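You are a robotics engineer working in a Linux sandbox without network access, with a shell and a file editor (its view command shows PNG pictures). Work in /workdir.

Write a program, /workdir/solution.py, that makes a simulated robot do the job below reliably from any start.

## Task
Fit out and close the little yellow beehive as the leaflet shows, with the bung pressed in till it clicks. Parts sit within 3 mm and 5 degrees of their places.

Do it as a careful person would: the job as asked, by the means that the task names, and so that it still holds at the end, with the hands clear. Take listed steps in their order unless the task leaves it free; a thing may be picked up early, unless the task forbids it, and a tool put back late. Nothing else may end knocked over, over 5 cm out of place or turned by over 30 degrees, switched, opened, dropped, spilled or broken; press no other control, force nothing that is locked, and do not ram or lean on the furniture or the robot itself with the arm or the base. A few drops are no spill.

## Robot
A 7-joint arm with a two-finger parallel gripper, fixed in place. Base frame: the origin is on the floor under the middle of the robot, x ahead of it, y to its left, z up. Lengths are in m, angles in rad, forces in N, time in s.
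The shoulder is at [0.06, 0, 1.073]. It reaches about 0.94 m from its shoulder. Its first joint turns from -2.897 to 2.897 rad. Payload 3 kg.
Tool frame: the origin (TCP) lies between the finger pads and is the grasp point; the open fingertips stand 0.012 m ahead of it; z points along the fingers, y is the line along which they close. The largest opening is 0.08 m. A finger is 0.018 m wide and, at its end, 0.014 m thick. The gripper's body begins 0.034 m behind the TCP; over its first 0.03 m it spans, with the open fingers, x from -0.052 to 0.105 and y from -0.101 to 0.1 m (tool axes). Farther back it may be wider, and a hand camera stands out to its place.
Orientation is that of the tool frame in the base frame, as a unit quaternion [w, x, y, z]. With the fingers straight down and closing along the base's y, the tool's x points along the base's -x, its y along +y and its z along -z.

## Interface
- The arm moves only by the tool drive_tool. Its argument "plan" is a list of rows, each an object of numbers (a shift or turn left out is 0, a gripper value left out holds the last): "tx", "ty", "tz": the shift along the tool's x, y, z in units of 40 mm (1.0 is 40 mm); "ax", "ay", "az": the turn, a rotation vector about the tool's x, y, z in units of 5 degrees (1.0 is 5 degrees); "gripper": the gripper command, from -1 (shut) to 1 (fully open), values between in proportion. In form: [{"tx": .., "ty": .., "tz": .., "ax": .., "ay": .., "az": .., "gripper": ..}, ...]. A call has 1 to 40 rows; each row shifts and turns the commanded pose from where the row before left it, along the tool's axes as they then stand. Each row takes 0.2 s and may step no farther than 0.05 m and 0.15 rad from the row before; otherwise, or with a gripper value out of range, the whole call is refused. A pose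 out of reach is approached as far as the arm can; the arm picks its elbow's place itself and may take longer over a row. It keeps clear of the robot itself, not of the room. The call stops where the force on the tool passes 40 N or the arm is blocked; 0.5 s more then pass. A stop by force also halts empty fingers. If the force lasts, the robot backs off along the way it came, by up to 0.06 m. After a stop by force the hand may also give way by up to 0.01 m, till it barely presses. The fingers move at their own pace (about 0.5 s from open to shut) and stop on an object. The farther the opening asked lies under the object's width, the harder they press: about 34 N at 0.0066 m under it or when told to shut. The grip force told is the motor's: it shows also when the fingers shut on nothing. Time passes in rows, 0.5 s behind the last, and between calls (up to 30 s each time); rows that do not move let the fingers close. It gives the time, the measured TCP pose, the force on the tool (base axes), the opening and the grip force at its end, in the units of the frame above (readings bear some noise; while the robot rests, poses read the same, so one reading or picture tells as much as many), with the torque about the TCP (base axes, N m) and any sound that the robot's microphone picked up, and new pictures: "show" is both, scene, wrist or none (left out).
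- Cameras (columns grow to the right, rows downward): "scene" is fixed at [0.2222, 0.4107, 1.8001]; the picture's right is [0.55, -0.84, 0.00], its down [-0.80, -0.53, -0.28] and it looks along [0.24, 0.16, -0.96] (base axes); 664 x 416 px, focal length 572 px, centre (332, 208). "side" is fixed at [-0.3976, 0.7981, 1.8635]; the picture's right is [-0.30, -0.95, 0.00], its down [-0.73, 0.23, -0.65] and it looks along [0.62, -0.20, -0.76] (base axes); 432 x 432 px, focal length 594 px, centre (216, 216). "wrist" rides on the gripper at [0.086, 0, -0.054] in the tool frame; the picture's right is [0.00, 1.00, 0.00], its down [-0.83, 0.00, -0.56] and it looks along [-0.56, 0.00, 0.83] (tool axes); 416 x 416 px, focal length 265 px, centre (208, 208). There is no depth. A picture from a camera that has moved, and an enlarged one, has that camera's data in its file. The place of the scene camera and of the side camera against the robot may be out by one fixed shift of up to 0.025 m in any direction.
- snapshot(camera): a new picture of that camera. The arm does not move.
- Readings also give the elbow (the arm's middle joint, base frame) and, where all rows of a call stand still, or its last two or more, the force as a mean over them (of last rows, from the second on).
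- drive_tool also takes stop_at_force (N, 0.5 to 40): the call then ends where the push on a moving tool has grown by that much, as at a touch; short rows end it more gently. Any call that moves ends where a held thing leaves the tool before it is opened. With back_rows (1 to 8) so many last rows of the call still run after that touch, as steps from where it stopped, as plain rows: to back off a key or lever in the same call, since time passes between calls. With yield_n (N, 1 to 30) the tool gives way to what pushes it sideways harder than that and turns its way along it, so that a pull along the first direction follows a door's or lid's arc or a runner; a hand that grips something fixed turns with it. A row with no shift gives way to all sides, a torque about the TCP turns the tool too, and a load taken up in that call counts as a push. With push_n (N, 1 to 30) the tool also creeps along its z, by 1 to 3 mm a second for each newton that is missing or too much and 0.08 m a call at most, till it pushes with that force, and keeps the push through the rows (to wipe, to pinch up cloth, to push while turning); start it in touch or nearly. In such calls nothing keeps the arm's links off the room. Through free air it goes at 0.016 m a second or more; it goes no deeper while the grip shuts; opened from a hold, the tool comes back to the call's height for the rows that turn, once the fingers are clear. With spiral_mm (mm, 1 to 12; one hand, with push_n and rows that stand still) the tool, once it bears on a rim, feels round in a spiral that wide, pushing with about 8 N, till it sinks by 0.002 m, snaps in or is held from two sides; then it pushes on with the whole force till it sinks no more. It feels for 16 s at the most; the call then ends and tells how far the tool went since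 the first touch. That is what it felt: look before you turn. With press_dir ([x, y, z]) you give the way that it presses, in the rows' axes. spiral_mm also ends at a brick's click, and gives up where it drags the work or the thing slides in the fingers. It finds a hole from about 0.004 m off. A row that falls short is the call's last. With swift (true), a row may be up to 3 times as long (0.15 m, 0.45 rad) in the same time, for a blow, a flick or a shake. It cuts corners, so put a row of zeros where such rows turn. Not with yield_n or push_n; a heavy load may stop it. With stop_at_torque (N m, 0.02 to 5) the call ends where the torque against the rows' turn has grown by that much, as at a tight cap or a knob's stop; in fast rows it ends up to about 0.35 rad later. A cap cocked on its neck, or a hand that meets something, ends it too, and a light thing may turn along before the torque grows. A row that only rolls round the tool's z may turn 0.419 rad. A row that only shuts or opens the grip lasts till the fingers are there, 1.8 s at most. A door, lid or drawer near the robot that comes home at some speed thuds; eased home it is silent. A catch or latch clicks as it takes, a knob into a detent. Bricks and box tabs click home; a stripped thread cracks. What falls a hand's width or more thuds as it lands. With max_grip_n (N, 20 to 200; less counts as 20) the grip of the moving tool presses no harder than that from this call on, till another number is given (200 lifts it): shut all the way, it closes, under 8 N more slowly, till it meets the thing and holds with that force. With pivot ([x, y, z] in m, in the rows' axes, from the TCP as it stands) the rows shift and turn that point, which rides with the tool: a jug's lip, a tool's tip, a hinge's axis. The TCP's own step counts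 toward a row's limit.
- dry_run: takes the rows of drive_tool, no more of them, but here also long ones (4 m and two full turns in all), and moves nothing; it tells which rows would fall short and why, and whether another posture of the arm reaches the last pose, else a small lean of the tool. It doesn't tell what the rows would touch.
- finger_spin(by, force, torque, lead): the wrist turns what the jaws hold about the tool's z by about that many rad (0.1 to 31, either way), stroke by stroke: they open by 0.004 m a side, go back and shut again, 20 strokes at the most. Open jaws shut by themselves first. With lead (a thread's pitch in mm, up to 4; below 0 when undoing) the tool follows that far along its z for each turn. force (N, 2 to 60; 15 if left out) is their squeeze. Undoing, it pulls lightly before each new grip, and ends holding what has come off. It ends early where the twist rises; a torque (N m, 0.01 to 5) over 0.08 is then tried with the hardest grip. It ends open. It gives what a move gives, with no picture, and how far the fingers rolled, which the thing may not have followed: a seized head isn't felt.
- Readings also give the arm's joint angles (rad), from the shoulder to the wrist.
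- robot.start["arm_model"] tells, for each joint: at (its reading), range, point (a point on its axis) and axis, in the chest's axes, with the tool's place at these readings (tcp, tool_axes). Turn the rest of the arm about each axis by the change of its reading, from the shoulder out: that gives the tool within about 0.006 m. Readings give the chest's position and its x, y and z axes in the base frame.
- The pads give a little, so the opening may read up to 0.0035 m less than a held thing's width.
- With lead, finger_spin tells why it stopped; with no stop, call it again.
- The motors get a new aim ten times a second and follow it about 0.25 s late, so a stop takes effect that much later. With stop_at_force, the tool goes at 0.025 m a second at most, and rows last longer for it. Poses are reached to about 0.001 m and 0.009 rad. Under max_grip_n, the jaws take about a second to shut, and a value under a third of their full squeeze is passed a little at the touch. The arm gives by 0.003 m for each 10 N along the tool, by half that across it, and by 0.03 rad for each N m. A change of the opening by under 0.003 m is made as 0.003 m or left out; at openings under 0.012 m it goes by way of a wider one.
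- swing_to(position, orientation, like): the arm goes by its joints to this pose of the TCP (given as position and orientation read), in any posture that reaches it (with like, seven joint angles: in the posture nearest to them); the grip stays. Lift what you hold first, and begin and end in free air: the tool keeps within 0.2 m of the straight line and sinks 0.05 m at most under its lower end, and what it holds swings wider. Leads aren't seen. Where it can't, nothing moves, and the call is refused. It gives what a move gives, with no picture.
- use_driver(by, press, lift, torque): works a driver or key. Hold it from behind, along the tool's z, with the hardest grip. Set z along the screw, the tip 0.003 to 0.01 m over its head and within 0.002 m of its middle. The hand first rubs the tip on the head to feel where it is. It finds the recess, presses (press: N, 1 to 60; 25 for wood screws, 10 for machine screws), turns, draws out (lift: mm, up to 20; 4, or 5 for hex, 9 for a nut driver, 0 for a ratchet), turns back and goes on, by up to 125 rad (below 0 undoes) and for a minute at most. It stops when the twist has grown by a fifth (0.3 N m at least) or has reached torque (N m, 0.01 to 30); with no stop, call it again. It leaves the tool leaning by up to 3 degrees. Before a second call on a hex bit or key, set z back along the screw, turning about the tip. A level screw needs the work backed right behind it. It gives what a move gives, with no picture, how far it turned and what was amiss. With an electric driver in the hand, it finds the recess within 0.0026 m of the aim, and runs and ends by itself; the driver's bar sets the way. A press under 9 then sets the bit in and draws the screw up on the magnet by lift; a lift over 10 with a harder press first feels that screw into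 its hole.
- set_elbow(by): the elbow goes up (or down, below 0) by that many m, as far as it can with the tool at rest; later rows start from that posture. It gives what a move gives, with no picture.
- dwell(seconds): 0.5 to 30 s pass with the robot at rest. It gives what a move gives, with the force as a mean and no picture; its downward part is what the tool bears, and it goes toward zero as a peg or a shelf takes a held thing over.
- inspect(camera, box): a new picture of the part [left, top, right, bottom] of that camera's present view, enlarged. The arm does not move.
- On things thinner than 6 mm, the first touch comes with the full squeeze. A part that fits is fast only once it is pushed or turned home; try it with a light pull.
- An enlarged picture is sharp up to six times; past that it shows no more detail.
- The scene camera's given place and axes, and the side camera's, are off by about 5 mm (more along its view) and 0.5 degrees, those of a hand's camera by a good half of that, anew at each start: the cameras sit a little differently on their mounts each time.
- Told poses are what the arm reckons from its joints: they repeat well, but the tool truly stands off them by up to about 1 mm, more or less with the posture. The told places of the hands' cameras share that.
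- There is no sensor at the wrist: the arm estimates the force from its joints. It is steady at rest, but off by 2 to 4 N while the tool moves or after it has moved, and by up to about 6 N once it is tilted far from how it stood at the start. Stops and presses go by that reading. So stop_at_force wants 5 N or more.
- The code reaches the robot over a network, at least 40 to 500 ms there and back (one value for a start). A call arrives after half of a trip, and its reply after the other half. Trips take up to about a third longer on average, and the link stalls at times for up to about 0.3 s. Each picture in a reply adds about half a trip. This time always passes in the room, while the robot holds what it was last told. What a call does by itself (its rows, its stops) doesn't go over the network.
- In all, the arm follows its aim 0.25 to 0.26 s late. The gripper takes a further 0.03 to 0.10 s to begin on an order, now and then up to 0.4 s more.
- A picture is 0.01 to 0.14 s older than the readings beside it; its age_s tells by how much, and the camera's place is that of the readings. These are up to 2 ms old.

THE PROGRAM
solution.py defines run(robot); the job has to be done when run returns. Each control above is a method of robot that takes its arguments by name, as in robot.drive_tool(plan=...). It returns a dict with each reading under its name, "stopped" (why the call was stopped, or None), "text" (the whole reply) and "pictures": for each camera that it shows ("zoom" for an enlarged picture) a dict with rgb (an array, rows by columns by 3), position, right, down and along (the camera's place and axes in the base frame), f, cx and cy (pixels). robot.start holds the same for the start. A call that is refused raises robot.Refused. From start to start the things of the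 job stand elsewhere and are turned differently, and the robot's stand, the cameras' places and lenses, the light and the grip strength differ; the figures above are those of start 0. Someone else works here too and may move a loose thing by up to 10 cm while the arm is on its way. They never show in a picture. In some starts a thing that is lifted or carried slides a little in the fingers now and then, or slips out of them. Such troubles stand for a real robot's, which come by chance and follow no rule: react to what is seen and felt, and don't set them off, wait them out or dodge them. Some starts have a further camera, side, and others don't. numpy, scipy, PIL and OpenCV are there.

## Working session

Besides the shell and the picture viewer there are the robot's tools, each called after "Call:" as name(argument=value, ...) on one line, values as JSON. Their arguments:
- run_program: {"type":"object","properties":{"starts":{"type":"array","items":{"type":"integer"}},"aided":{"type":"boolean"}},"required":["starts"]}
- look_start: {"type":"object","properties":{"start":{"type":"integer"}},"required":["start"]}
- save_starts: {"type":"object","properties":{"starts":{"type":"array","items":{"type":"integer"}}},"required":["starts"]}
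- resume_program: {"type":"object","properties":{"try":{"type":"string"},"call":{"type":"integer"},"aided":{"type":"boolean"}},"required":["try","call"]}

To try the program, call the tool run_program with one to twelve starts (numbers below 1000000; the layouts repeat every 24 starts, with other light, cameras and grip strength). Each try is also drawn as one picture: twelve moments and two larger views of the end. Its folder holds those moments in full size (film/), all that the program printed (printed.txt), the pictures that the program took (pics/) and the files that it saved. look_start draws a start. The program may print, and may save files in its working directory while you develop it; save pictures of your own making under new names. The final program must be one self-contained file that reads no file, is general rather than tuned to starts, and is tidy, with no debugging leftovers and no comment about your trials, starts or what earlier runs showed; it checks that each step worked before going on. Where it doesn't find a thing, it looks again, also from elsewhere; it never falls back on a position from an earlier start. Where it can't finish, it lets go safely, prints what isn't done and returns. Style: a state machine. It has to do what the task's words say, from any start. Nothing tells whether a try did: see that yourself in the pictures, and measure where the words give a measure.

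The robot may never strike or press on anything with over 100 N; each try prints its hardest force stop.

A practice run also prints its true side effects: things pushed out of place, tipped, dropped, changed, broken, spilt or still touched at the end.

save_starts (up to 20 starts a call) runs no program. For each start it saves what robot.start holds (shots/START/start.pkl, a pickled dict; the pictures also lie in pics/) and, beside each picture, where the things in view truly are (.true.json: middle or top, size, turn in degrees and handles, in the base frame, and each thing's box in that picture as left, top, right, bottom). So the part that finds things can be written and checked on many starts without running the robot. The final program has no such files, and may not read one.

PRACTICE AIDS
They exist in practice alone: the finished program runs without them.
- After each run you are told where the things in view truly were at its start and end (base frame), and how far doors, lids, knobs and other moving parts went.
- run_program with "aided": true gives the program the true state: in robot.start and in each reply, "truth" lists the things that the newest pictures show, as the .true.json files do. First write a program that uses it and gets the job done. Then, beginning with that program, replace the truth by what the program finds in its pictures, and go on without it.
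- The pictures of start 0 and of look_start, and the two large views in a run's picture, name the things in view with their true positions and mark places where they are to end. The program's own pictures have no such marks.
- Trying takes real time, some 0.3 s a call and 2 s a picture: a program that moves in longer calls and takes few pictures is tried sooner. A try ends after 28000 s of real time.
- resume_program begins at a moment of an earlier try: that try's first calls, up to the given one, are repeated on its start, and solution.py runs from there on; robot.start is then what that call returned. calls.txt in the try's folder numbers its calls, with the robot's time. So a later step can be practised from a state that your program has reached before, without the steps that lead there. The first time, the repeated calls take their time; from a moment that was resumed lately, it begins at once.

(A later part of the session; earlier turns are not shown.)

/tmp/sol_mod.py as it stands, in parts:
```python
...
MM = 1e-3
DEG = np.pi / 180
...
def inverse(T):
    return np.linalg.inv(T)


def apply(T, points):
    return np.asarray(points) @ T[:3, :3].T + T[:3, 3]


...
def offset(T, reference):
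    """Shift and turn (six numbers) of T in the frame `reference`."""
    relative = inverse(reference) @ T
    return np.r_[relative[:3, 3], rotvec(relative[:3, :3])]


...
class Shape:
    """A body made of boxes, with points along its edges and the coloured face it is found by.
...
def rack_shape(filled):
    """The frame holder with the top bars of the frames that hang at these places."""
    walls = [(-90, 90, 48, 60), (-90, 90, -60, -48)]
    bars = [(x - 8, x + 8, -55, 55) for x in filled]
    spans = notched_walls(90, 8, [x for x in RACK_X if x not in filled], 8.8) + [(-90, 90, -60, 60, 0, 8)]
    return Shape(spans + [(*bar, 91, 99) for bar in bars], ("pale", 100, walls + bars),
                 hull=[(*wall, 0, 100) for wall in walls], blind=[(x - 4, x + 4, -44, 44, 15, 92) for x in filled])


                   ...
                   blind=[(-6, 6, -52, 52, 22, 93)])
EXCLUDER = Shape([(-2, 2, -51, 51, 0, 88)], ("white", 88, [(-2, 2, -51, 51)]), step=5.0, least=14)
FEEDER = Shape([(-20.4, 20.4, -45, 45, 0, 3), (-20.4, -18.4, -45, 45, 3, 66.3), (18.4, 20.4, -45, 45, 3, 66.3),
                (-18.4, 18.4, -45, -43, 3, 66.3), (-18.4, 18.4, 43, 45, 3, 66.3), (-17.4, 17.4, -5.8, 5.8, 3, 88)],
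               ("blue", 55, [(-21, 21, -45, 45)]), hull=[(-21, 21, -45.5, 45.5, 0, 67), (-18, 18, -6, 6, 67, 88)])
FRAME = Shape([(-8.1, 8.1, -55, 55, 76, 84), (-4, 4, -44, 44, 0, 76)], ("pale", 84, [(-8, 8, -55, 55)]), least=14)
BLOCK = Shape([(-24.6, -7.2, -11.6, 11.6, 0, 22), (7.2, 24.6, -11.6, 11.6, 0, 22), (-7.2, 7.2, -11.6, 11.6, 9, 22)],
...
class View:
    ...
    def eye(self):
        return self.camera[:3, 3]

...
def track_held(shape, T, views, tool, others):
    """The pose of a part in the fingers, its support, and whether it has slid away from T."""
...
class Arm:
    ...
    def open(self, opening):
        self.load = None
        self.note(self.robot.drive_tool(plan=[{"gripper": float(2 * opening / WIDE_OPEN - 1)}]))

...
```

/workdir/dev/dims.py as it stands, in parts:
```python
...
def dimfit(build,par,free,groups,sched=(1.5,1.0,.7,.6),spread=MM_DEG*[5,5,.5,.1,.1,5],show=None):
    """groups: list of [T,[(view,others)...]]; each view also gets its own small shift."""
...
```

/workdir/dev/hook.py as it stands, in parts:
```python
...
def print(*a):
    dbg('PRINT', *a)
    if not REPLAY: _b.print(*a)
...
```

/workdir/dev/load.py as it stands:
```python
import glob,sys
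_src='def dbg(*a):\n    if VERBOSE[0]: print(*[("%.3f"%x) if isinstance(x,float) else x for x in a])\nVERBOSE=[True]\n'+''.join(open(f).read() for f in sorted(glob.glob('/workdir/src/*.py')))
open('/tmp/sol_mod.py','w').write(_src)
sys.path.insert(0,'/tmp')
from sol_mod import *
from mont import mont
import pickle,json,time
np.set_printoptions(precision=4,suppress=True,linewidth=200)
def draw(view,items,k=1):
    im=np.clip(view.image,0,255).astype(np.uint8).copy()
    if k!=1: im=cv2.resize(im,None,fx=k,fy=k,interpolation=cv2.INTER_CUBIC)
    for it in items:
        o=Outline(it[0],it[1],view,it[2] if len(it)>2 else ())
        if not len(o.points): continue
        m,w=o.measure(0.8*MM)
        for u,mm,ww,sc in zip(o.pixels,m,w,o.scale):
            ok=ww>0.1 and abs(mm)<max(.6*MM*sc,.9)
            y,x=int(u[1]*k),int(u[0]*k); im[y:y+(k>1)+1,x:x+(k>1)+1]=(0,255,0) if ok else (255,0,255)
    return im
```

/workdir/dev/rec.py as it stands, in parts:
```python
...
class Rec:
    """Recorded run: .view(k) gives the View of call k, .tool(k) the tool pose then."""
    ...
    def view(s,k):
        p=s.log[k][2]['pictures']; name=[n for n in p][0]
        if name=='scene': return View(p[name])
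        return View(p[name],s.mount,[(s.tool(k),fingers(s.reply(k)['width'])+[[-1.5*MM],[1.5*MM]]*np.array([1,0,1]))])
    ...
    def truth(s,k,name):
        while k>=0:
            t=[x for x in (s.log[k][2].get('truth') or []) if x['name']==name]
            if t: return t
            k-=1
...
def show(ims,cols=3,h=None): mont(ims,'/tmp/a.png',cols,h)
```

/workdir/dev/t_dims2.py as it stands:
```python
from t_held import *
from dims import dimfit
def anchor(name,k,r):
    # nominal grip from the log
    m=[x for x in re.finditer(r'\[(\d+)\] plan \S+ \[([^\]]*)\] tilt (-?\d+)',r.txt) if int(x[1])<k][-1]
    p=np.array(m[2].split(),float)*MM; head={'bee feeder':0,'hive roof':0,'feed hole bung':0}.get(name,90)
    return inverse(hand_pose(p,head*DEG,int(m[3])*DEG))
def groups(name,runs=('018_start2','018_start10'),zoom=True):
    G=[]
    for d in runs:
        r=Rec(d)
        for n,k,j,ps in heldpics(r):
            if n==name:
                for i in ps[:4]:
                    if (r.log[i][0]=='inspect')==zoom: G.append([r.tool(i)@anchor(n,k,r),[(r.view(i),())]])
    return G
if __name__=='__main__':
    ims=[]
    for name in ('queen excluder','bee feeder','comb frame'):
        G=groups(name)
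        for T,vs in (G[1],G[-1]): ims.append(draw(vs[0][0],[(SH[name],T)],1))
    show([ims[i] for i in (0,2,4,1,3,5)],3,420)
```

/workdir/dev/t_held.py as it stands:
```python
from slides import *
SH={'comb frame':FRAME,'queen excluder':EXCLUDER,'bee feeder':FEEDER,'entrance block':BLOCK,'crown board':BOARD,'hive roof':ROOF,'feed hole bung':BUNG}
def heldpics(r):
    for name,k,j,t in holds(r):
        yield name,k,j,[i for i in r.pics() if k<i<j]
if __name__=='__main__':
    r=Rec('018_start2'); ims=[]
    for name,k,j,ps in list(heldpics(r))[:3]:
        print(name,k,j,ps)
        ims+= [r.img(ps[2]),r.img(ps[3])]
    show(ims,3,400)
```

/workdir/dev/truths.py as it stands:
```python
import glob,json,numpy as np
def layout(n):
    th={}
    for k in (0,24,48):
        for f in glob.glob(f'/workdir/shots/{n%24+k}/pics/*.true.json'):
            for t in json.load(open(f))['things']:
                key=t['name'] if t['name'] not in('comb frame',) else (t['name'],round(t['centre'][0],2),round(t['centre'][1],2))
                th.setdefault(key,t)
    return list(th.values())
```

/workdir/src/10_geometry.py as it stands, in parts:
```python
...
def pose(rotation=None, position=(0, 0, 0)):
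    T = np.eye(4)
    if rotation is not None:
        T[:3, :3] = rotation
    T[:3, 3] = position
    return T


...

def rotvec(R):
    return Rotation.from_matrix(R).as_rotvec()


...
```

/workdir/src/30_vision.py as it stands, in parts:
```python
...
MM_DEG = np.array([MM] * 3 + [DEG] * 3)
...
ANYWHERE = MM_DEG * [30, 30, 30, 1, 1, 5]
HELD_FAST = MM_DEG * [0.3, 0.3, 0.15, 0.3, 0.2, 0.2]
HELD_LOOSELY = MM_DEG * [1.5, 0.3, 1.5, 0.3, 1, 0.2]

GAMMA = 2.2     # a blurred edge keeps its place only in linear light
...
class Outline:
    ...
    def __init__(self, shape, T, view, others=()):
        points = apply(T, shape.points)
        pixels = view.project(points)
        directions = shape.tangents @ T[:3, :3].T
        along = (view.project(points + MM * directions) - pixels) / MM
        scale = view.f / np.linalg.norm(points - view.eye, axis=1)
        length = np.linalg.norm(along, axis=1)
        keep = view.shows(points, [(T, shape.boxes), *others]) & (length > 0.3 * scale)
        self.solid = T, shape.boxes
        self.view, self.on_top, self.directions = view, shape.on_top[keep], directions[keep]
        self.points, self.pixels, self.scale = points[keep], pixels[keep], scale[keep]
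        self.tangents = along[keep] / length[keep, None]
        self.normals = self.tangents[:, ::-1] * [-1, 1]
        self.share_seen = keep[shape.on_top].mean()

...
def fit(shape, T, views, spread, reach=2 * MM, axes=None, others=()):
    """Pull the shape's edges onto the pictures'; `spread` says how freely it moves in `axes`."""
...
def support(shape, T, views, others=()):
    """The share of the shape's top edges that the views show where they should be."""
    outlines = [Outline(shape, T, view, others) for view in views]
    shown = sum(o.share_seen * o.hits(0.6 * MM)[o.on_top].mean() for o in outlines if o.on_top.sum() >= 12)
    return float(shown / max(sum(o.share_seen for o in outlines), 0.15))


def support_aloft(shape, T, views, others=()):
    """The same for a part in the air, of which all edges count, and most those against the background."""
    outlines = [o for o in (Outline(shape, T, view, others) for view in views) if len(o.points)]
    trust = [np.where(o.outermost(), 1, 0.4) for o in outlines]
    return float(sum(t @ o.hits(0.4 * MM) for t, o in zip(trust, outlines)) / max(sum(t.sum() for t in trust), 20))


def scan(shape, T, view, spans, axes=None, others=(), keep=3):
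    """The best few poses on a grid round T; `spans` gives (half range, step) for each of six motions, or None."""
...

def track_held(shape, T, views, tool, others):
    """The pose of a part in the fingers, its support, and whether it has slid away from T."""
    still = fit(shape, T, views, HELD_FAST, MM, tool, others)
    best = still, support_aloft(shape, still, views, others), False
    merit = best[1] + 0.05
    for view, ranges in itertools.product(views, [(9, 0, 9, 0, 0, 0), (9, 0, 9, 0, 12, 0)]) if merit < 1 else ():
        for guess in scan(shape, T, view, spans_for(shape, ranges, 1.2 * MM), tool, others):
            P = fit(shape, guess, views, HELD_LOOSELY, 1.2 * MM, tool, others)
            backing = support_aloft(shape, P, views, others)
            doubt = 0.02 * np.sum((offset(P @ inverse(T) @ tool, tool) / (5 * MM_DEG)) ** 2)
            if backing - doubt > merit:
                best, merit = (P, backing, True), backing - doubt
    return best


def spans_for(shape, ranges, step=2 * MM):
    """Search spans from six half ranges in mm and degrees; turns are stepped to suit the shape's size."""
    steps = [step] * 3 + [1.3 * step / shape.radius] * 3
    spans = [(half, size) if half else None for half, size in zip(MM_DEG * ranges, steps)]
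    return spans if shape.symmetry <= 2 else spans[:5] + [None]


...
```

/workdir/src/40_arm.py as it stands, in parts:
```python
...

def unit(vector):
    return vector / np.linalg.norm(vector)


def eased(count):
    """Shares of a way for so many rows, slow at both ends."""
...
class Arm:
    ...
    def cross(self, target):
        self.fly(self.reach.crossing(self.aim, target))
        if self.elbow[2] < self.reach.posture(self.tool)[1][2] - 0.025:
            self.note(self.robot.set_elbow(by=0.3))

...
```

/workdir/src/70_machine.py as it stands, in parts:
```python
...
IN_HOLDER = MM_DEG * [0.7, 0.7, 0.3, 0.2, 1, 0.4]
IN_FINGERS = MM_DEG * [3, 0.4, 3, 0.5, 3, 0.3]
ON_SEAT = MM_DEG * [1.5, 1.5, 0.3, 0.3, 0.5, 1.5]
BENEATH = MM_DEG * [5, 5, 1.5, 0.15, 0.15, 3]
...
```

View /tmp/a.png

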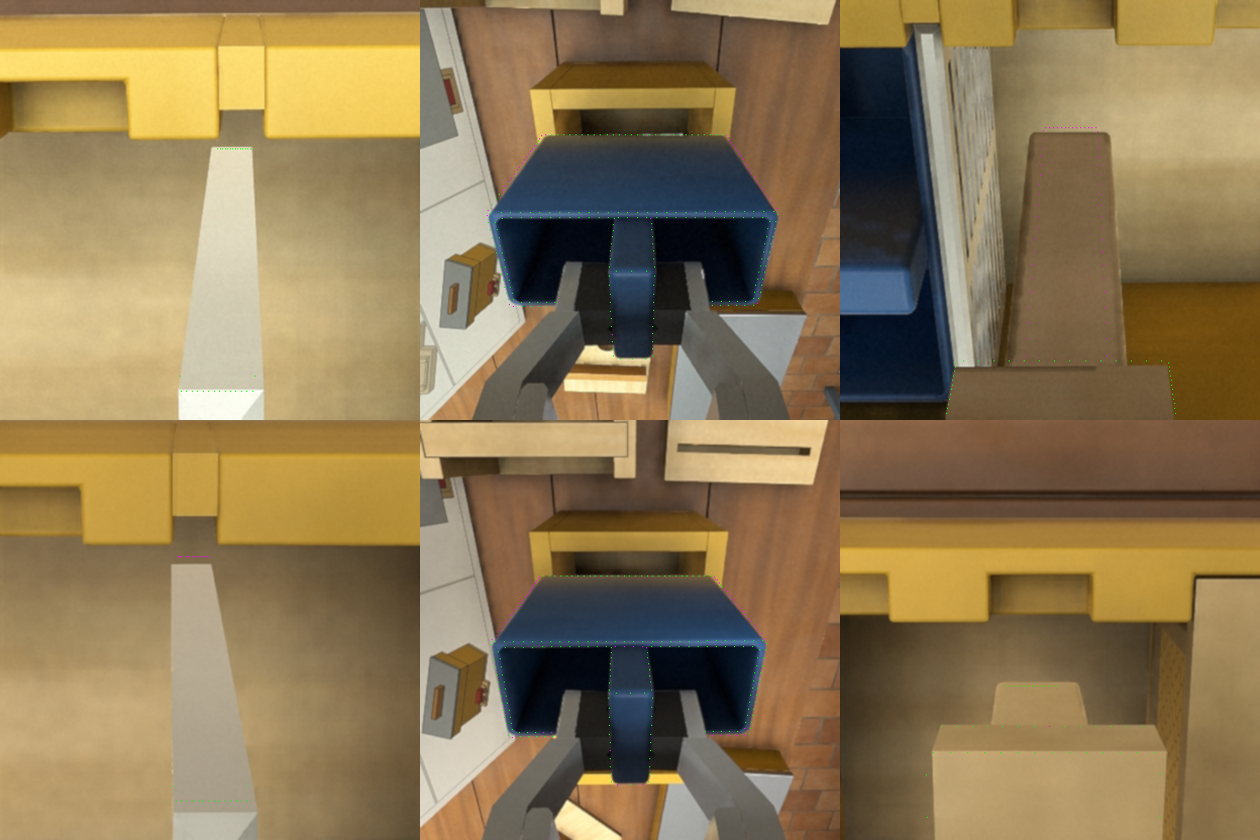

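```bash
cd /workdir && sed -i 's/(length > 0.3 \* scale)/(length > 0.1 * scale)/' src/30_vision.py && cd dev && cat > t_dims3.py <<'E'
from t_dims2 import *
sp=MM_DEG*[.5,.5,.5,.3,.3,.3]
def ex(p): return Shape([(-p['t'],p['t'],-p['w'],p['w'],p['b'],p['h'])],step=500.,least=16)
dimfit(ex,dict(t=2,w=51,b=0,h=88),['t','w','h'],groups('queen excluder'),spread=sp)
def fr(p): return Shape([(-p['a'],p['a'],-p['l'],p['l'],76,p['h']),(-p['t'],p['t'],-p['w'],p['w'],0,76)],step=500.,least=16)
dimfit(fr,dict(a=8,l=55,h=84,t=5.5,w=44),['a','l','h','t','w'],groups('comb frame'),spread=sp,show=[0,2,9,12])
def fe(p):
    a,b,h,t,c,d,H=[p[k] for k in 'a b h t c d H'.split()]
    return Shape([(-a,a,-b,b,0,3),(-a,-a+t,-b,b,3,h),(a-t,a,-b,b,3,h),(-a+t,a-t,-b,-b+t,3,h),(-a+t,a-t,b-t,b,3,h),(-c,c,-d,d,3,H)],step=500.,least=16)
dimfit(fe,dict(a=20.4,b=45,h=66.3,t=2,c=17.4,d=5.8,H=88),'a b h t c d H'.split(),groups('bee feeder'),spread=sp)
E
python t_dims3.py
```

```text
{'t': (2.25, 0.05), 'w': (50.74, 0.25), 'h': (87.8, 0.64)}
support [1. 1. 1. 1.]
{'a': (8.07, 0.04), 'l': (54.85, 0.22), 'h': (83.84, 0.2), 't': (5.88, 0.05), 'w': (43.72, 0.17)}
support [0.   0.   1.   1.   1.   1.   1.   1.   0.98 0.94 1.   1.  ]Traceback (most recent call last):
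  File "/workdir/dev/t_dims3.py", line 6, in <module>
    dimfit(fr,dict(a=8,l=55,h=84,t=5.5,w=44),['a','l','h','t','w'],groups('comb frame'),spread=sp,show=[0,2,9,12])
    ~~~~~~^^^^^^^^^^^^^^^^^^^^^^^^^^^^^^^^^^^^^^^^^^^^^^^^^^^^^^^^^^^^^^^^^^^^^^^^^^^^^^^^^^^^^^^^^^^^^^^^^^^^^^^^
  File "/workdir/dev/dims.py", line 22, in dimfit
    if show: mont([draw(v,[(sh,T,o)],1.5) for T,v,o in [items[i] for i in show]],'/tmp/a.png',2)
                                                        ~~~~~^^^
IndexError: list index out of range
```

```bash
cd /workdir/dev && cat > t_dims3.py <<'E'
from t_dims2 import *
sp=MM_DEG*[.5,.5,.5,.3,.3,.3]
def fe(p):
    a,b,h,t,c,d,H,k=[p[k] for k in 'a b h t c d H k'.split()]
    return Shape([(-a+t,a-t,-b+t,b-t,0,3),(-a,-a+t,-b+k,b-k,0,h),(a-t,a,-b+k,b-k,0,h),(-a+k,a-k,-b,-b+t,0,h),(-a+k,a-k,b-t,b,0,h),(-c,c,-d,d,3,H)],step=500.,least=16)
dimfit(fe,dict(a=20.4,b=45,h=66.3,t=2,c=17.4,d=5.8,H=88,k=1.5),'a b h t c d H k'.split(),groups('bee feeder'),spread=sp,show=[1,3])
E
python t_dims3.py
```

```text
{'a': (20.24, 0.11), 'b': (44.97, 0.14), 'h': (66.32, 0.29), 't': (1.87, 0.09), 'c': (17.01, 0.12), 'd': (5.95, 0.09), 'H': (88.1, 0.28), 'k': (1.34, 0.11)}
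support [0.79 0.8  0.77 0.76]
```

View /tmp/a.png

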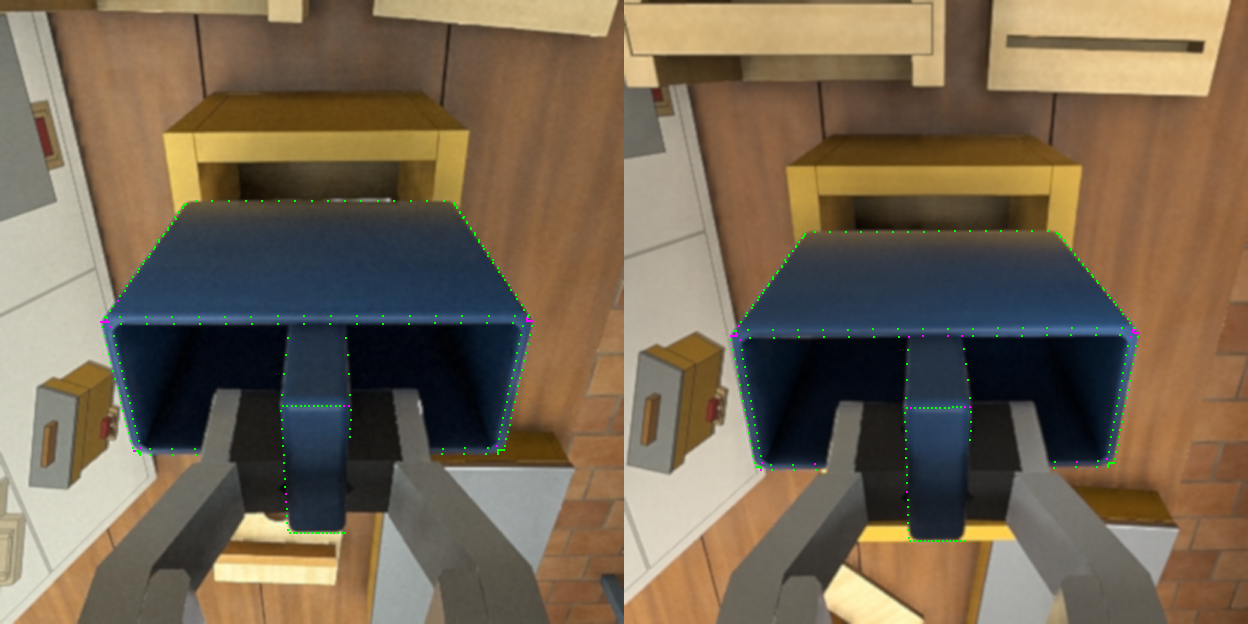

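```bash
cd /workdir && python - <<'E'
import re
p='src/20_shapes.py'; s=open(p).read()
s=s.replace('''EXCLUDER = Shape([(-2, 2, -51, 51, 0, 88)], ("white", 88, [(-2, 2, -51, 51)]), step=5.0, least=14)''','''EXCLUDER = Shape([(-2.25, 2.25, -50.8, 50.8, 0, 88)], ("white", 88, [(-2, 2, -51, 51)]), step=5.0, least=14)''')
a=s.index('FEEDER = Shape'); b=s.index('               ("blue"')
s=s[:a]+'''FEEDER = Shape([(-18.4, 18.4, -43.1, 43.1, 0, 3), (-17, 17, -5.95, 5.95, 3, 88),
                *[(s * 18.4, s * 20.3, -43.6, 43.6, 0, 66.3) for s in (-1, 1)],
                *[(-18.9, 18.9, s * 43.1, s * 45, 0, 66.3) for s in (-1, 1)]],
'''+s[b:]
s=s.replace("[(-8.1, 8.1, -55, 55, 76, 84), (-4, 4, -44, 44, 0, 76)]","[(-8.1, 8.1, -54.9, 54.9, 76, 83.9), (-5.9, 5.9, -43.8, 43.8, 0, 76)]")
s=s.replace("blind=[(x - 4, x + 4, -44, 44, 15, 92)","blind=[(x - 6, x + 6, -44, 44, 15, 92)")
open(p,'w').write(s)
E
cd dev && cat > t_track.py <<'E'
from t_dims2 import *
import sol_mod
for d in sys.argv[1:]:
    r=Rec(d)
    for name,k,j,ps in heldpics(r):
        A=anchor(name,k,r); sh=SH[name]; out=[]
        t0=min(r.truth(k,name),key=lambda t:np.linalg.norm(np.array(t['centre'])-apply(r.tool(k)@A,sh.middle))); rel0=apply(inverse(r.tool(k)),t0['centre'])
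        sets=[[i]+([i+1] if i+1 in ps and r.log[i+1][0]=='inspect' else []) for i in ps if r.log[i][0]=='snapshot' or (i-1 not in ps)]
        for S in sets[:5]:
            tool=r.tool(S[0]); t=min(r.truth(S[0],name),key=lambda t:np.linalg.norm(np.array(t['centre'])-apply(tool@A,sh.middle)))
            true=(apply(inverse(tool),t['centre'])-rel0)/MM
            T,b,slid=track_held(sh,tool@A,[r.view(i) for i in S],tool,[])
            e=(apply(inverse(tool)@T,sh.middle)-apply(A,sh.middle))/MM; ang=offset(inverse(tool)@T@inverse(A),np.eye(4))[4]/DEG
            out.append('%s%.2f(%.1f,%.1f,%.1f°|%.0f,%.0f)'%('S' if slid else '',b,e[0],e[2],ang,true[0],true[2]))
        print(d[-7:],name.split()[-1][:5],' '.join(out))
E
python t_track.py 018_start2 018_start10 018_start3 018_start6 018_start7
```

```text
_start2 exclu 1.00(0.2,0.0,0.1°|0,-0) 1.00(0.3,0.0,0.1°|1,0) S1.00(0.3,1.3,0.3°|1,1)
_start2 feede 0.85(-0.0,0.1,-0.1°|-0,-0) 0.91(0.1,-0.0,-0.0°|0,-0) 0.95(-0.0,-0.1,-0.0°|0,-1)
_start2 frame 0.88(-0.3,-0.0,-0.0°|0,0) 0.88(-0.2,-0.0,-0.0°|0,1) 0.51(-0.2,-0.0,0.0°|-0,1)
_start2 frame S0.65(-0.4,-0.8,-0.4°|-0,1) S0.63(-0.6,-0.6,-0.4°|-0,0) S0.60(-1.0,-0.4,-0.6°|-0,0)
_start2 frame 0.88(-0.4,-0.0,-0.1°|-1,0) S0.89(-0.3,-1.1,-0.2°|-1,0) S0.70(-0.2,-1.1,-0.1°|-0,1)
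start10 exclu 1.00(-0.3,-0.0,-0.1°|1,1) S1.00(-0.1,-1.2,-0.3°|1,1) 0.99(-0.3,-0.0,-0.1°|1,0)
start10 feede 0.82(0.1,-0.0,0.0°|1,1) 0.93(0.3,0.1,0.1°|1,1) 0.92(0.2,-0.0,0.1°|1,1) 0.90(0.3,0.0,0.1°|1,1)
start10 frame S0.90(-0.2,-1.1,-0.2°|-1,-0) S0.89(-0.3,-0.9,-0.1°|-0,-0) S0.60(-0.5,-0.7,-0.3°|-1,-0)
start10 frame 0.90(0.2,0.0,0.0°|-0,1) 0.94(0.1,0.0,0.1°|-0,1) S0.88(-0.3,-0.1,-0.4°|-1,0)
start10 frame 0.98(0.1,0.0,0.0°|0,-0) S0.98(0.1,0.9,0.4°|-1,1) 0.70(0.3,0.0,-0.0°|-0,0)
_start3 exclu 0.99(0.1,0.0,-0.1°|0,0) 0.99(0.1,0.0,0.0°|-0,-1) 1.00(0.2,0.0,0.0°|-0,0)
_start3 feede S0.85(0.1,0.6,-0.2°|1,1) 0.90(0.2,0.0,-0.0°|1,0) 0.90(0.3,0.0,0.0°|1,0)
_start3 frame S0.93(0.6,3.0,-0.1°|-0,4) S0.96(0.1,2.7,-0.1°|-0,4) S0.96(0.3,3.2,-0.3°|0,5) S0.95(0.3,3.2,-0.1°|-0,5) S0.65(0.2,3.2,-0.2°|1,4)
_start3 frame S0.86(-0.8,4.3,0.1°|-1,4) S0.91(-0.9,3.9,-0.0°|-0,3) S0.87(5.6,1.9,-3.7°|-0,3)
_start3 frame 0.99(0.4,0.0,0.1°|0,0) 0.99(0.3,0.0,0.1°|0,0) 0.83(0.1,0.0,0.1°|-1,0)
_start6 exclu S0.93(-0.5,-1.0,-0.2°|1,-0) S0.93(-0.1,-0.9,-0.2°|2,-0) 0.94(-0.3,-0.0,-0.1°|2,-0) 0.93(-0.3,-0.0,-0.0°|2,-0) S0.76(0.6,-2.2,-0.5°|2,-0)
_start6 feede S0.93(0.9,0.2,-0.3°|-1,0) S0.91(0.6,0.4,-0.1°|-1,-0) 0.90(0.3,0.1,-0.0°|-1,-0)
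_start6 frame S0.98(0.1,-0.5,0.3°|1,0) 0.97(-0.2,-0.0,0.1°|2,1) 0.66(-0.1,-0.0,-0.0°|2,1)
_start6 frame S0.99(-0.3,2.9,-0.2°|-0,4) S0.97(-0.5,3.0,-0.2°|-0,4) S0.86(3.3,3.6,-5.5°|-0,4)
_start6 frame 0.91(0.4,0.0,0.0°|1,1) 0.81(0.1,0.0,0.0°|0,0) S0.82(-1.9,1.4,-3.8°|1,1)
_start7 exclu S0.68(1.6,2.6,2.4°|-1,1) S0.83(2.0,-5.0,-0.9°|-0,0) S0.91(-0.1,-0.2,-0.4°|-0,-0)
_start7 feede S0.81(0.4,-0.7,-0.2°|1,0) S0.94(0.1,-1.1,-0.2°|1,-1) S0.85(0.2,-0.8,-0.2°|2,-0) 0.88(0.2,-0.0,-0.0°|2,0)
_start7 frame 
```

```bash
cd /workdir/dev && cat > t_x.py <<'E'
from t_dims2 import *
ims=[]
for d,h,q in (('018_start3',3,2),('018_start6',4,2),('018_start7',0,1),('018_start2',3,1)):
    r=Rec(d); name,k,j,ps=list(heldpics(r))[h]; A=anchor(name,k,r); i=ps[2*q]; tool=r.tool(i)
    T,b,slid=track_held(SH[name],tool@A,[r.view(i),r.view(i+1)],tool,[])
    ims+=[draw(r.view(i),[(SH[name],T)]),draw(r.view(i+1),[(SH[name],T)])]
show([ims[i] for i in (0,2,4,6,1,3,5,7)],4,380)
E
python t_x.py
```

```text
(no output)
```

View /tmp/a.png

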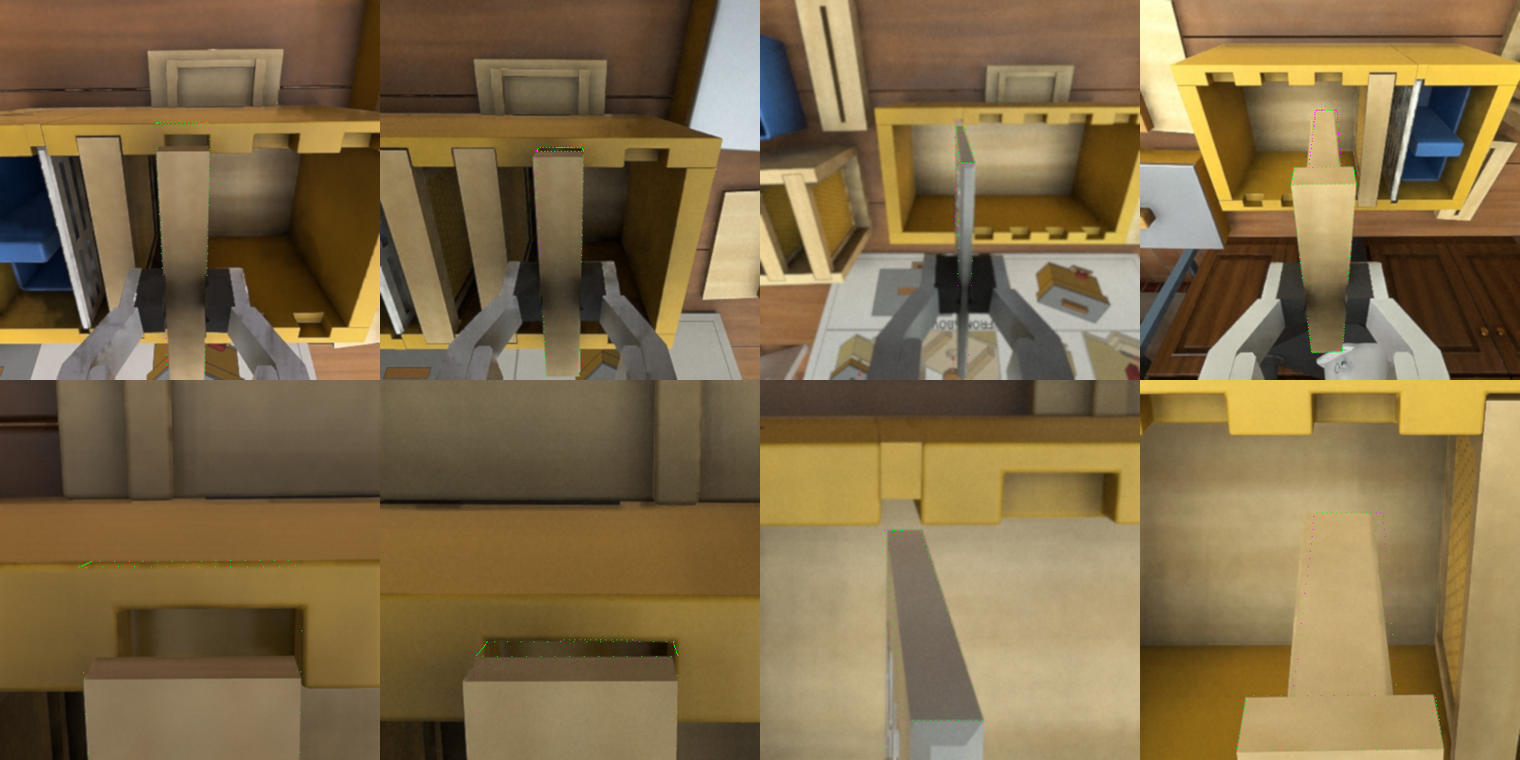

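```bash
cd /workdir && python - <<'E'
p='src/30_vision.py'; s=open(p).read()
a=s.index('def track_held'); b=s.index('def spans_for')
s=s[:a]+'''def track_held(shape, T, views, tool, others):
    """The pose of a part in the fingers near T, and its support. It has most likely stayed, or slid straight down."""
    across = tool[:3, 1]
    down = unit(across[2] * across - [0, 0, 1])
    axes = pose(np.c_[np.cross(across, down), across, down], tool[:3, 3])
    best, merit = (T, 0.0), -1.0
    for ranges in (None, (0, 0, 10, 0, 0, 0), (9, 0, 9, 0, 12, 0)):
        for guess in [P for view in views for P in scan(shape, T, view, spans_for(shape, ranges, MM), axes, others)
                      ] if ranges else [T]:
            P = fit(shape, guess, views, IN_FINGERS, 1.2 * MM, axes, others)
            backing = support_aloft(shape, P, views, others)
            doubt = 0.05 * np.linalg.norm(offset(P @ inverse(T) @ axes, axes) / MM_DEG / [1.5, 1.5, 5, 3, 1.5, 3])
            if backing - doubt > merit:
                best, merit = (P, backing), backing - doubt
        if merit > 0.85:
            break
    return best


'''+s[b:]
s=s.replace('''HELD_FAST = MM_DEG * [0.3, 0.3, 0.15, 0.3, 0.2, 0.2]
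HELD_LOOSELY = MM_DEG * [1.5, 0.3, 1.5, 0.3, 1, 0.2]
''','''IN_FINGERS = MM_DEG * [0.4, 0.3, 0.8, 0.7, 0.4, 0.3]
''')
open(p,'w').write(s)
p='src/40_arm.py'; s=open(p).read()
u='''def unit(vector):
    return vector / np.linalg.norm(vector)


'''
s=s.replace(u,''); open(p,'w').write(s)
p='src/10_geometry.py'; s=open(p).read()
s=s.replace('def rotvec(R):',u+'def rotvec(R):'); open(p,'w').write(s)
p='src/70_machine.py'; s=open(p).read()
s=s.replace('IN_FINGERS = MM_DEG * [3, 0.4, 3, 0.5, 3, 0.3]\n',''); open(p,'w').write(s)
E
cd dev; sed -i 's/T,b,slid=track_held/slid=0;T,b=track_held/' t_track.py; time python t_track.py 018_start2 018_start10 018_start3 018_start6 018_start7
```

```text
_start2 exclu 1.00(0.2,0.2,0.1°|0,-0) 1.00(0.2,0.3,0.1°|1,0) 1.00(-0.1,2.0,0.3°|1,1)
_start2 feede 0.89(-0.1,0.2,-0.3°|-0,-0) 0.91(0.1,-0.1,-0.1°|0,-0) 0.95(0.1,-0.4,-0.1°|0,-1)
_start2 frame 0.89(-0.2,-0.4,-0.1°|0,0) 0.88(-0.3,-0.4,-0.1°|0,1) 0.56(-0.9,-0.7,-0.8°|-0,1)
_start2 frame 0.67(-0.3,-0.7,-0.3°|-0,1) 0.64(-0.3,-0.7,-0.2°|-0,0) 0.61(-0.3,-0.7,-0.2°|-0,0)
_start2 frame 0.88(-0.4,-0.2,-0.1°|-1,0) 0.88(-0.5,-0.5,-0.1°|-1,0) 0.70(-0.1,-1.1,-0.1°|-0,1)
start10 exclu 1.00(-0.3,-0.3,-0.2°|1,1) 1.00(-0.4,-0.4,-0.2°|1,1) 0.99(-0.2,-0.2,-0.2°|1,0)
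start10 feede 0.84(0.2,-0.1,0.1°|1,1) 0.93(0.2,0.2,0.1°|1,1) 0.93(0.2,-0.2,0.1°|1,1) 0.89(0.3,0.1,0.1°|1,1)
start10 frame 0.90(-0.2,-1.0,-0.2°|-1,-0) 0.89(-0.4,-0.7,-0.1°|-0,-0) 0.60(-0.3,-0.8,-0.2°|-1,-0)
start10 frame 0.90(0.2,0.6,0.2°|-0,1) 0.94(0.1,0.4,0.2°|-0,1) 0.88(-0.1,-0.6,-0.3°|-1,0)
start10 frame 0.98(0.2,0.4,0.3°|0,-0) 0.96(0.1,0.5,0.1°|-1,1) 0.83(0.6,1.3,0.9°|-0,0)
_start3 exclu 0.99(0.0,0.2,-0.1°|0,0) 0.99(0.1,0.1,0.0°|-0,-1) 1.00(0.1,0.2,0.0°|-0,0)
_start3 feede 0.85(0.1,0.6,-0.1°|1,1) 0.90(0.2,-0.0,-0.1°|1,0) 0.90(0.3,-0.0,0.0°|1,0)
_start3 frame 0.93(0.7,2.7,-0.2°|-0,4) 0.96(0.0,2.7,-0.1°|-0,4) 0.91(-0.1,4.4,-0.1°|0,5) 0.95(0.3,3.1,-0.1°|-0,5) 0.65(-0.5,3.8,-0.7°|1,4)
_start3 frame 0.84(-0.9,4.6,0.1°|-1,4) 0.91(-0.8,3.7,-0.0°|-0,3) 0.68(-0.9,4.7,0.0°|-0,3)
_start3 frame 0.98(0.4,0.1,0.2°|0,0) 0.98(0.4,-0.0,0.2°|0,0) 0.84(0.2,0.1,0.2°|-1,0)
_start6 exclu 0.91(0.1,-2.0,-0.3°|1,-0) 0.91(-0.3,-0.5,-0.1°|2,-0) 0.93(-0.3,-0.2,-0.1°|2,-0) 0.93(-0.2,-0.4,-0.1°|2,-0) 0.85(0.0,-0.8,-0.2°|2,-0)
_start6 feede 0.93(0.9,0.3,-0.2°|-1,0) 0.87(0.5,0.4,0.0°|-1,-0) 0.91(0.3,0.3,-0.0°|-1,-0)
_start6 frame 0.98(0.1,-0.5,0.3°|1,0) 0.97(-0.2,-0.4,0.1°|2,1) 0.66(-0.1,-0.1,-0.0°|2,1)
_start6 frame 0.99(-0.3,3.0,-0.1°|-0,4) 0.97(-0.6,3.0,-0.2°|-0,4) 0.75(-0.8,4.7,0.3°|-0,4)
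_start6 frame 0.92(0.5,0.1,-0.0°|1,1) 0.79(0.2,0.1,0.1°|0,0) 0.68(0.9,-0.8,-0.0°|1,1)
_start7 exclu 0.84(0.0,0.1,-0.1°|-1,1) 0.91(1.3,-3.8,-0.9°|-0,0) 0.91(-0.1,0.1,-0.2°|-0,-0)
_start7 feede 0.80(0.3,-0.6,-0.1°|1,0) 0.95(0.0,-1.0,-0.1°|1,-1) 0.86(0.1,-0.6,-0.1°|2,-0) 0.88(0.3,-0.1,-0.1°|2,0)
_start7 frame 
real	0m12.590s
user	0m12.491s
sys	0m0.244s
```

```bash
cd /workdir/dev; for r in 016_start9 016_start8; do ./lg $r | awk '/== CHOOSE entrance block/{f=1} f' | grep -E 'plan|down|pressed|SOUND|follow|CHECK [a-z].* 0\.|lookout|STOP' | cut -c1-150 | head -42; echo; done | head -64; cat data.py | head -20
```

```text
[266] plan 1.571 [0 -5.9 28. ] tilt 40 aside 0.000 
[271] follow entrance block 1.000 [0 -0.2 -0.1 0 0 -0.1] seen 1.000
[273] follow entrance block 1.000 [ 0.4 0 0 0 0 0.4] seen 1.000
[281] lookout [ 0 0 110.]
[285] follow hive body 0.975 [-0.4 -0.2 -0.4 0 0 0 ] seen 0.592
[290] follow hive body 0.975 [-0.1 0.2 0.5 0 0. 0 ] seen 0.592
[300] STOP touch [0.4858, 0.3159, 0.7785] [1.0, 0.2, 3.8]
[300] down False [-0.1 0.3 -0.1 0 -0.4 0.3] [1. 0.2 3.8]
[307] follow hive body 0.943 [0.1 0.2 0.2 0 0. 0 ] seen 0.754
[307] CHECK entrance block 0.957 [-0.1 -0.2 0 0 0 0.2] telling 0.427
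[307] plan 0.000 [49. -0.4 20.6] tilt 4 aside 0.000 
[311] follow crown board 0.952 [ 0.3 0.3 0 0 0 0. ] seen 0.978
[313] follow crown board 0.983 [ 0.2 -0.5 0.1 0 0 0 ] seen 0.562
[321] lookout [0 0 45.]
[325] follow hive body 0.741 [-0.1 -0.3 -0.2 0 0 -0.1] seen 0.351
[330] follow hive body 0.733 [ 0 0 -0.2 0 0 0. ] seen 0.351
[332] follow hive body 0.868 [-0.2 0.4 -0.4 0 0 0.1] seen 0.269
[342] STOP touch [0.5291, 0.3847, 0.8601] [1.6, -1.3, 1.8]
[342] down False [-0.6 -0.2 0.2 -0.2 0 0 ] [ 1.6 -1.3 1.8]
[347] follow hive body 0.538 [ 0.5 0 -0.5 0 0 0 ] seen 0.316
[347] CHECK crown board 0.940 [ 0.6 0.1 0.2 0.1 0 0.1] telling 0.386
[347] plan 0.096 [ 0 0. 20.5] tilt 0 aside 0.000 
[352] follow bung 1.000 [ 0.1 0.2 0 0 0 0 ] seen 1.000
[354] follow bung 0.837 [-0.2 -0.4 -0.2 0 0 0 ] seen 1.000
[366] lookout [ 0 0 50.]
[371] follow crown board 0.973 [ 0.2 -0.1 1. 0 0 0.1] seen 0.663
[376] follow crown board 0.981 [ 0.1 -0.2 0.1 0 0 0. ] seen 0.710
[378] follow crown board 0.989 [-0.1 0.2 0.3 0 0 -0.1] seen 0.681
[380] follow crown board 0.973 [ 0.2 0 -0.3 0 0 0 ] seen 0.591
[390] STOP touch [0.5626, 0.3497, 0.862] [1.0, -0.8, 1.3]
[390] down False [ 0.2 0.1 1.7 -0.4 -0.1 0 ] [ 1. -0.8 1.3]
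[391] STOP touch [0.5632, 0.3499, 0.8604] [0.5, -1.8, 4.6]
[391] SOUND heard snap
[391] pressed 0.107 [ 0.5 -1.8 4.6] snap
[396] follow crown board 0.981 [0 0.2 -0.2 0 0 -0.5] seen 0.780
[396] CHECK bung 0.910 [-0.4 -0.3 0 0 0 0. ] telling 0.400
[396] plan 0.000 [-0.8 0 52.1] tilt 8 aside 0.000 
[400] follow roof 0.967 [ 0.6 0.1 -0.5 0 0 0.1] seen 0.729
[402] follow roof 0.887 [ 0.5 0 0.5 0 0 0. ] seen 0.591
[412] lookout [0 0 55.]
[430] STOP touch [0.563, 0.3505, 0.8825] [0.6, -2.2, -0.6]
[430] down False [-0.2 0.5 0.4 0 0. 0 ] [ 0.6 -2.2 -0.6]

[267] plan 0.000 [ 0 0. 19.] tilt 0 aside 0.000 staging
[272] follow entrance block 1.000 [ 0 -0.5 0.1 0 0 0 ] seen 1.000
[274] follow entrance block 0.935 [ 0.6 0.2 0 0 0 0.2] seen 1.000
[294] STOP touch [0.643, 0.2212, 0.7578] [-0.8, 1.1, -1.8]
[294] down False [0 0.4 0.6 0.1 0.3 -0.1] [-0.8 1.1 -1.8]
[297] plan 0.145 [0 -5.2 23.9] tilt 32 aside 0.000 
[302] follow entrance block 1.000 [-0.1 0.2 0.1 0 0 -0.8] seen 1.000
[304] follow entrance block 1.000 [ 0.2 0 0.2 0 0 0.6] seen 1.000
[312] lookout [ 0 0 110.]
[317] follow hive body 0.975 [ 0.3 0.1 -0.5 0 0 -0.2] seen 0.605
[322] follow hive body 0.978 [ 0.1 0.1 0 0 0 0 ] seen 0.605
[328] STOP touch [0.4158, 0.5274, 0.7728] [0.0, 1.9, -1.8]
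[328] down False [-0.3 -0.3 -0.1 -0.1 0.2 0.2] [ 0 1.9 -1.8]
[334] follow hive body 0.941 [-0.4 -0.3 0.4 0 0. 0 ] seen 0.684
[334] CHECK entrance block 0.958 [-0.7 -0.1 0 0 0. -0.1] telling 0.432
[334] plan 1.614 [ 49. -21.7 22. ] tilt 16 aside 0.000 
[339] follow crown board 0.995 [ 0.1 0.2 0.2 0 0. -0.1] seen 0.975
[341] follow crown board 0.992 [-0.4 -0.4 0.1 0 0. 0.1] seen 0.584
[349] lookout [-60. -60. 105.]
[352] follow hive body 0.894 [-0.3 0 -0.3 0 0 0. ] seen 0.202
[368] STOP touch [0.5115, 0.5117, 0.8617] [-0.5, 2.3, -0.9]
from load import *
from truths import layout
from PIL import Image
RUNS={int(d.split('start')[1]):d for d in glob.glob('/workdir/runs/00[89]_start*')}
def pic(f):
    p=json.load(open(f[:-4]+'.json')); p['rgb']=np.array(Image.open(f).convert('RGB')); return p
def views(n,mount=np.eye(4)):
    fs=sorted(glob.glob(RUNS[n]+'/pics/*.png'))
    lens=pose(np.array([[0,1,0],[-.829,0,-.56],[-.56,0,.829]]).T,(0.087,0,-0.0547))
    out=[View(pic(f),mount) for f in fs if ('wrist' in f or 'zoom' in f) and '000_' not in f]
    for v in out: v.cover=[(v.told@inverse(lens),fingers(0.08))]
    return out,[View(pic(f)) for f in fs if 'scene' in f]
HIVES={9:([0.549,0.337],-45),11:([0.479,0.549],-45)}
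def truth(n):
    th={}
    for t in layout(n): th.setdefault(t['name'],t)
    if n%24 in HIVES: th['mating hive body']=dict(centre=HIVES[n%24][0],yaw=HIVES[n%24][1])
    out={k:upright((*t['centre'][:2],0.74),t['yaw']*DEG) for k,t in th.items()}
    out['mating hive body']=out['mating hive body']@shift(y=0.018)
    fr=[t for t in layout(n) if t['name']=='comb frame']
```

```bash
cd /workdir; cat runs/*/log.txt | grep -o 'STOP [^[]*' | sed 's/[0-9.]\+/N/g' | sort | uniq -c; cat runs/*/log.txt | grep -o 'SOUND.*' | sort | uniq -c; cd dev; python - <<'E'
from rec import *
r=Rec('018_start7')
for k in (126,127): print(r.log[k][0],{a:b for a,b in r.log[k][2].items() if a not in('pictures','truth','text','chest axes','chest position')}); 
print(r.log[126][2]['text'][:600])
E
```

```text
     16 STOP stopped in row N: the force on the tool changed by as much as was asked; the commanded po 
     14 STOP stopped in row N: the force on the tool changed by as much as was asked; the commanded pos 
    102 STOP stopped in row N: the force on the tool changed by as much as was asked; the commanded pose now lies on the row's line, as far along as the tool got 
      4 STOP stopped in row N: the held thing left the tool; the commanded pose is now the measured one 
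      3 SOUND heard snap
      1 SOUND heard thud, thud, thud
drive_tool {'stopped': 'stopped in row 12: the held thing left the tool; the commanded pose is now the measured one', 'clock': 227.6, 'position': [0.5343, 0.3859, 0.9843], 'orientation': [0.0, -0.381, 0.925, -0.001], 'force': [-0.1, 0.4, -2.0], 'ft_torque': [0.0, 0.02, -0.21], 'width': 0.0, 'gripper_force': 24.3, 'joint angles': [1.042, 0.298, -0.384, 1.93, 0.136, 0.937, -0.19], 'elbow': [0.171, 0.128, 1.3519], "joints allow a turn about the tool's z of": [2.793, -3.491], 'stopped in row 12': 'the held thing left the tool; the commanded pose is now the measured one'}
drive_tool {'stopped': None, 'clock': 230.8, 'position': [0.7565, 0.2304, 0.925], 'orientation': [-0.003, -0.4, 0.917, 0.002], 'force': [-1.3, -0.7, -0.8], 'ft_torque': [0.18, -0.07, -0.18], 'width': 0.0, 'gripper_force': 24.0, 'joint angles': [0.592, 0.773, -0.38, 1.349, 0.302, 1.082, -0.654], 'elbow': [0.3059, 0.128, 1.246], "joints allow a turn about the tool's z of": [2.967, -3.316], 'heard': 'thud, thud, thud'}
clock: 227.6
position: [0.5343, 0.3859, 0.9843]
orientation: [0.0, -0.381, 0.925, -0.001]
force: [-0.1, 0.4, -2.0]
ft_torque: [0.0, 0.02, -0.21]
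width: 0.0
gripper_force: 24.3
joint angles: [1.042, 0.298, -0.384, 1.93, 0.136, 0.937, -0.19]
elbow: [0.171, 0.128, 1.3519]
joints allow a turn about the tool's z of: [2.793, -3.491]
chest position: [0.0, -0.0001, 1.0729]
chest axes: [[1.0, -0.0002, 0.0002], [0.0002, 1.0, 0.0], [-0.0002, 0.0, 1.0]]
stopped in row 12: the held thing left the tool; the commanded pose is now the measured one
```

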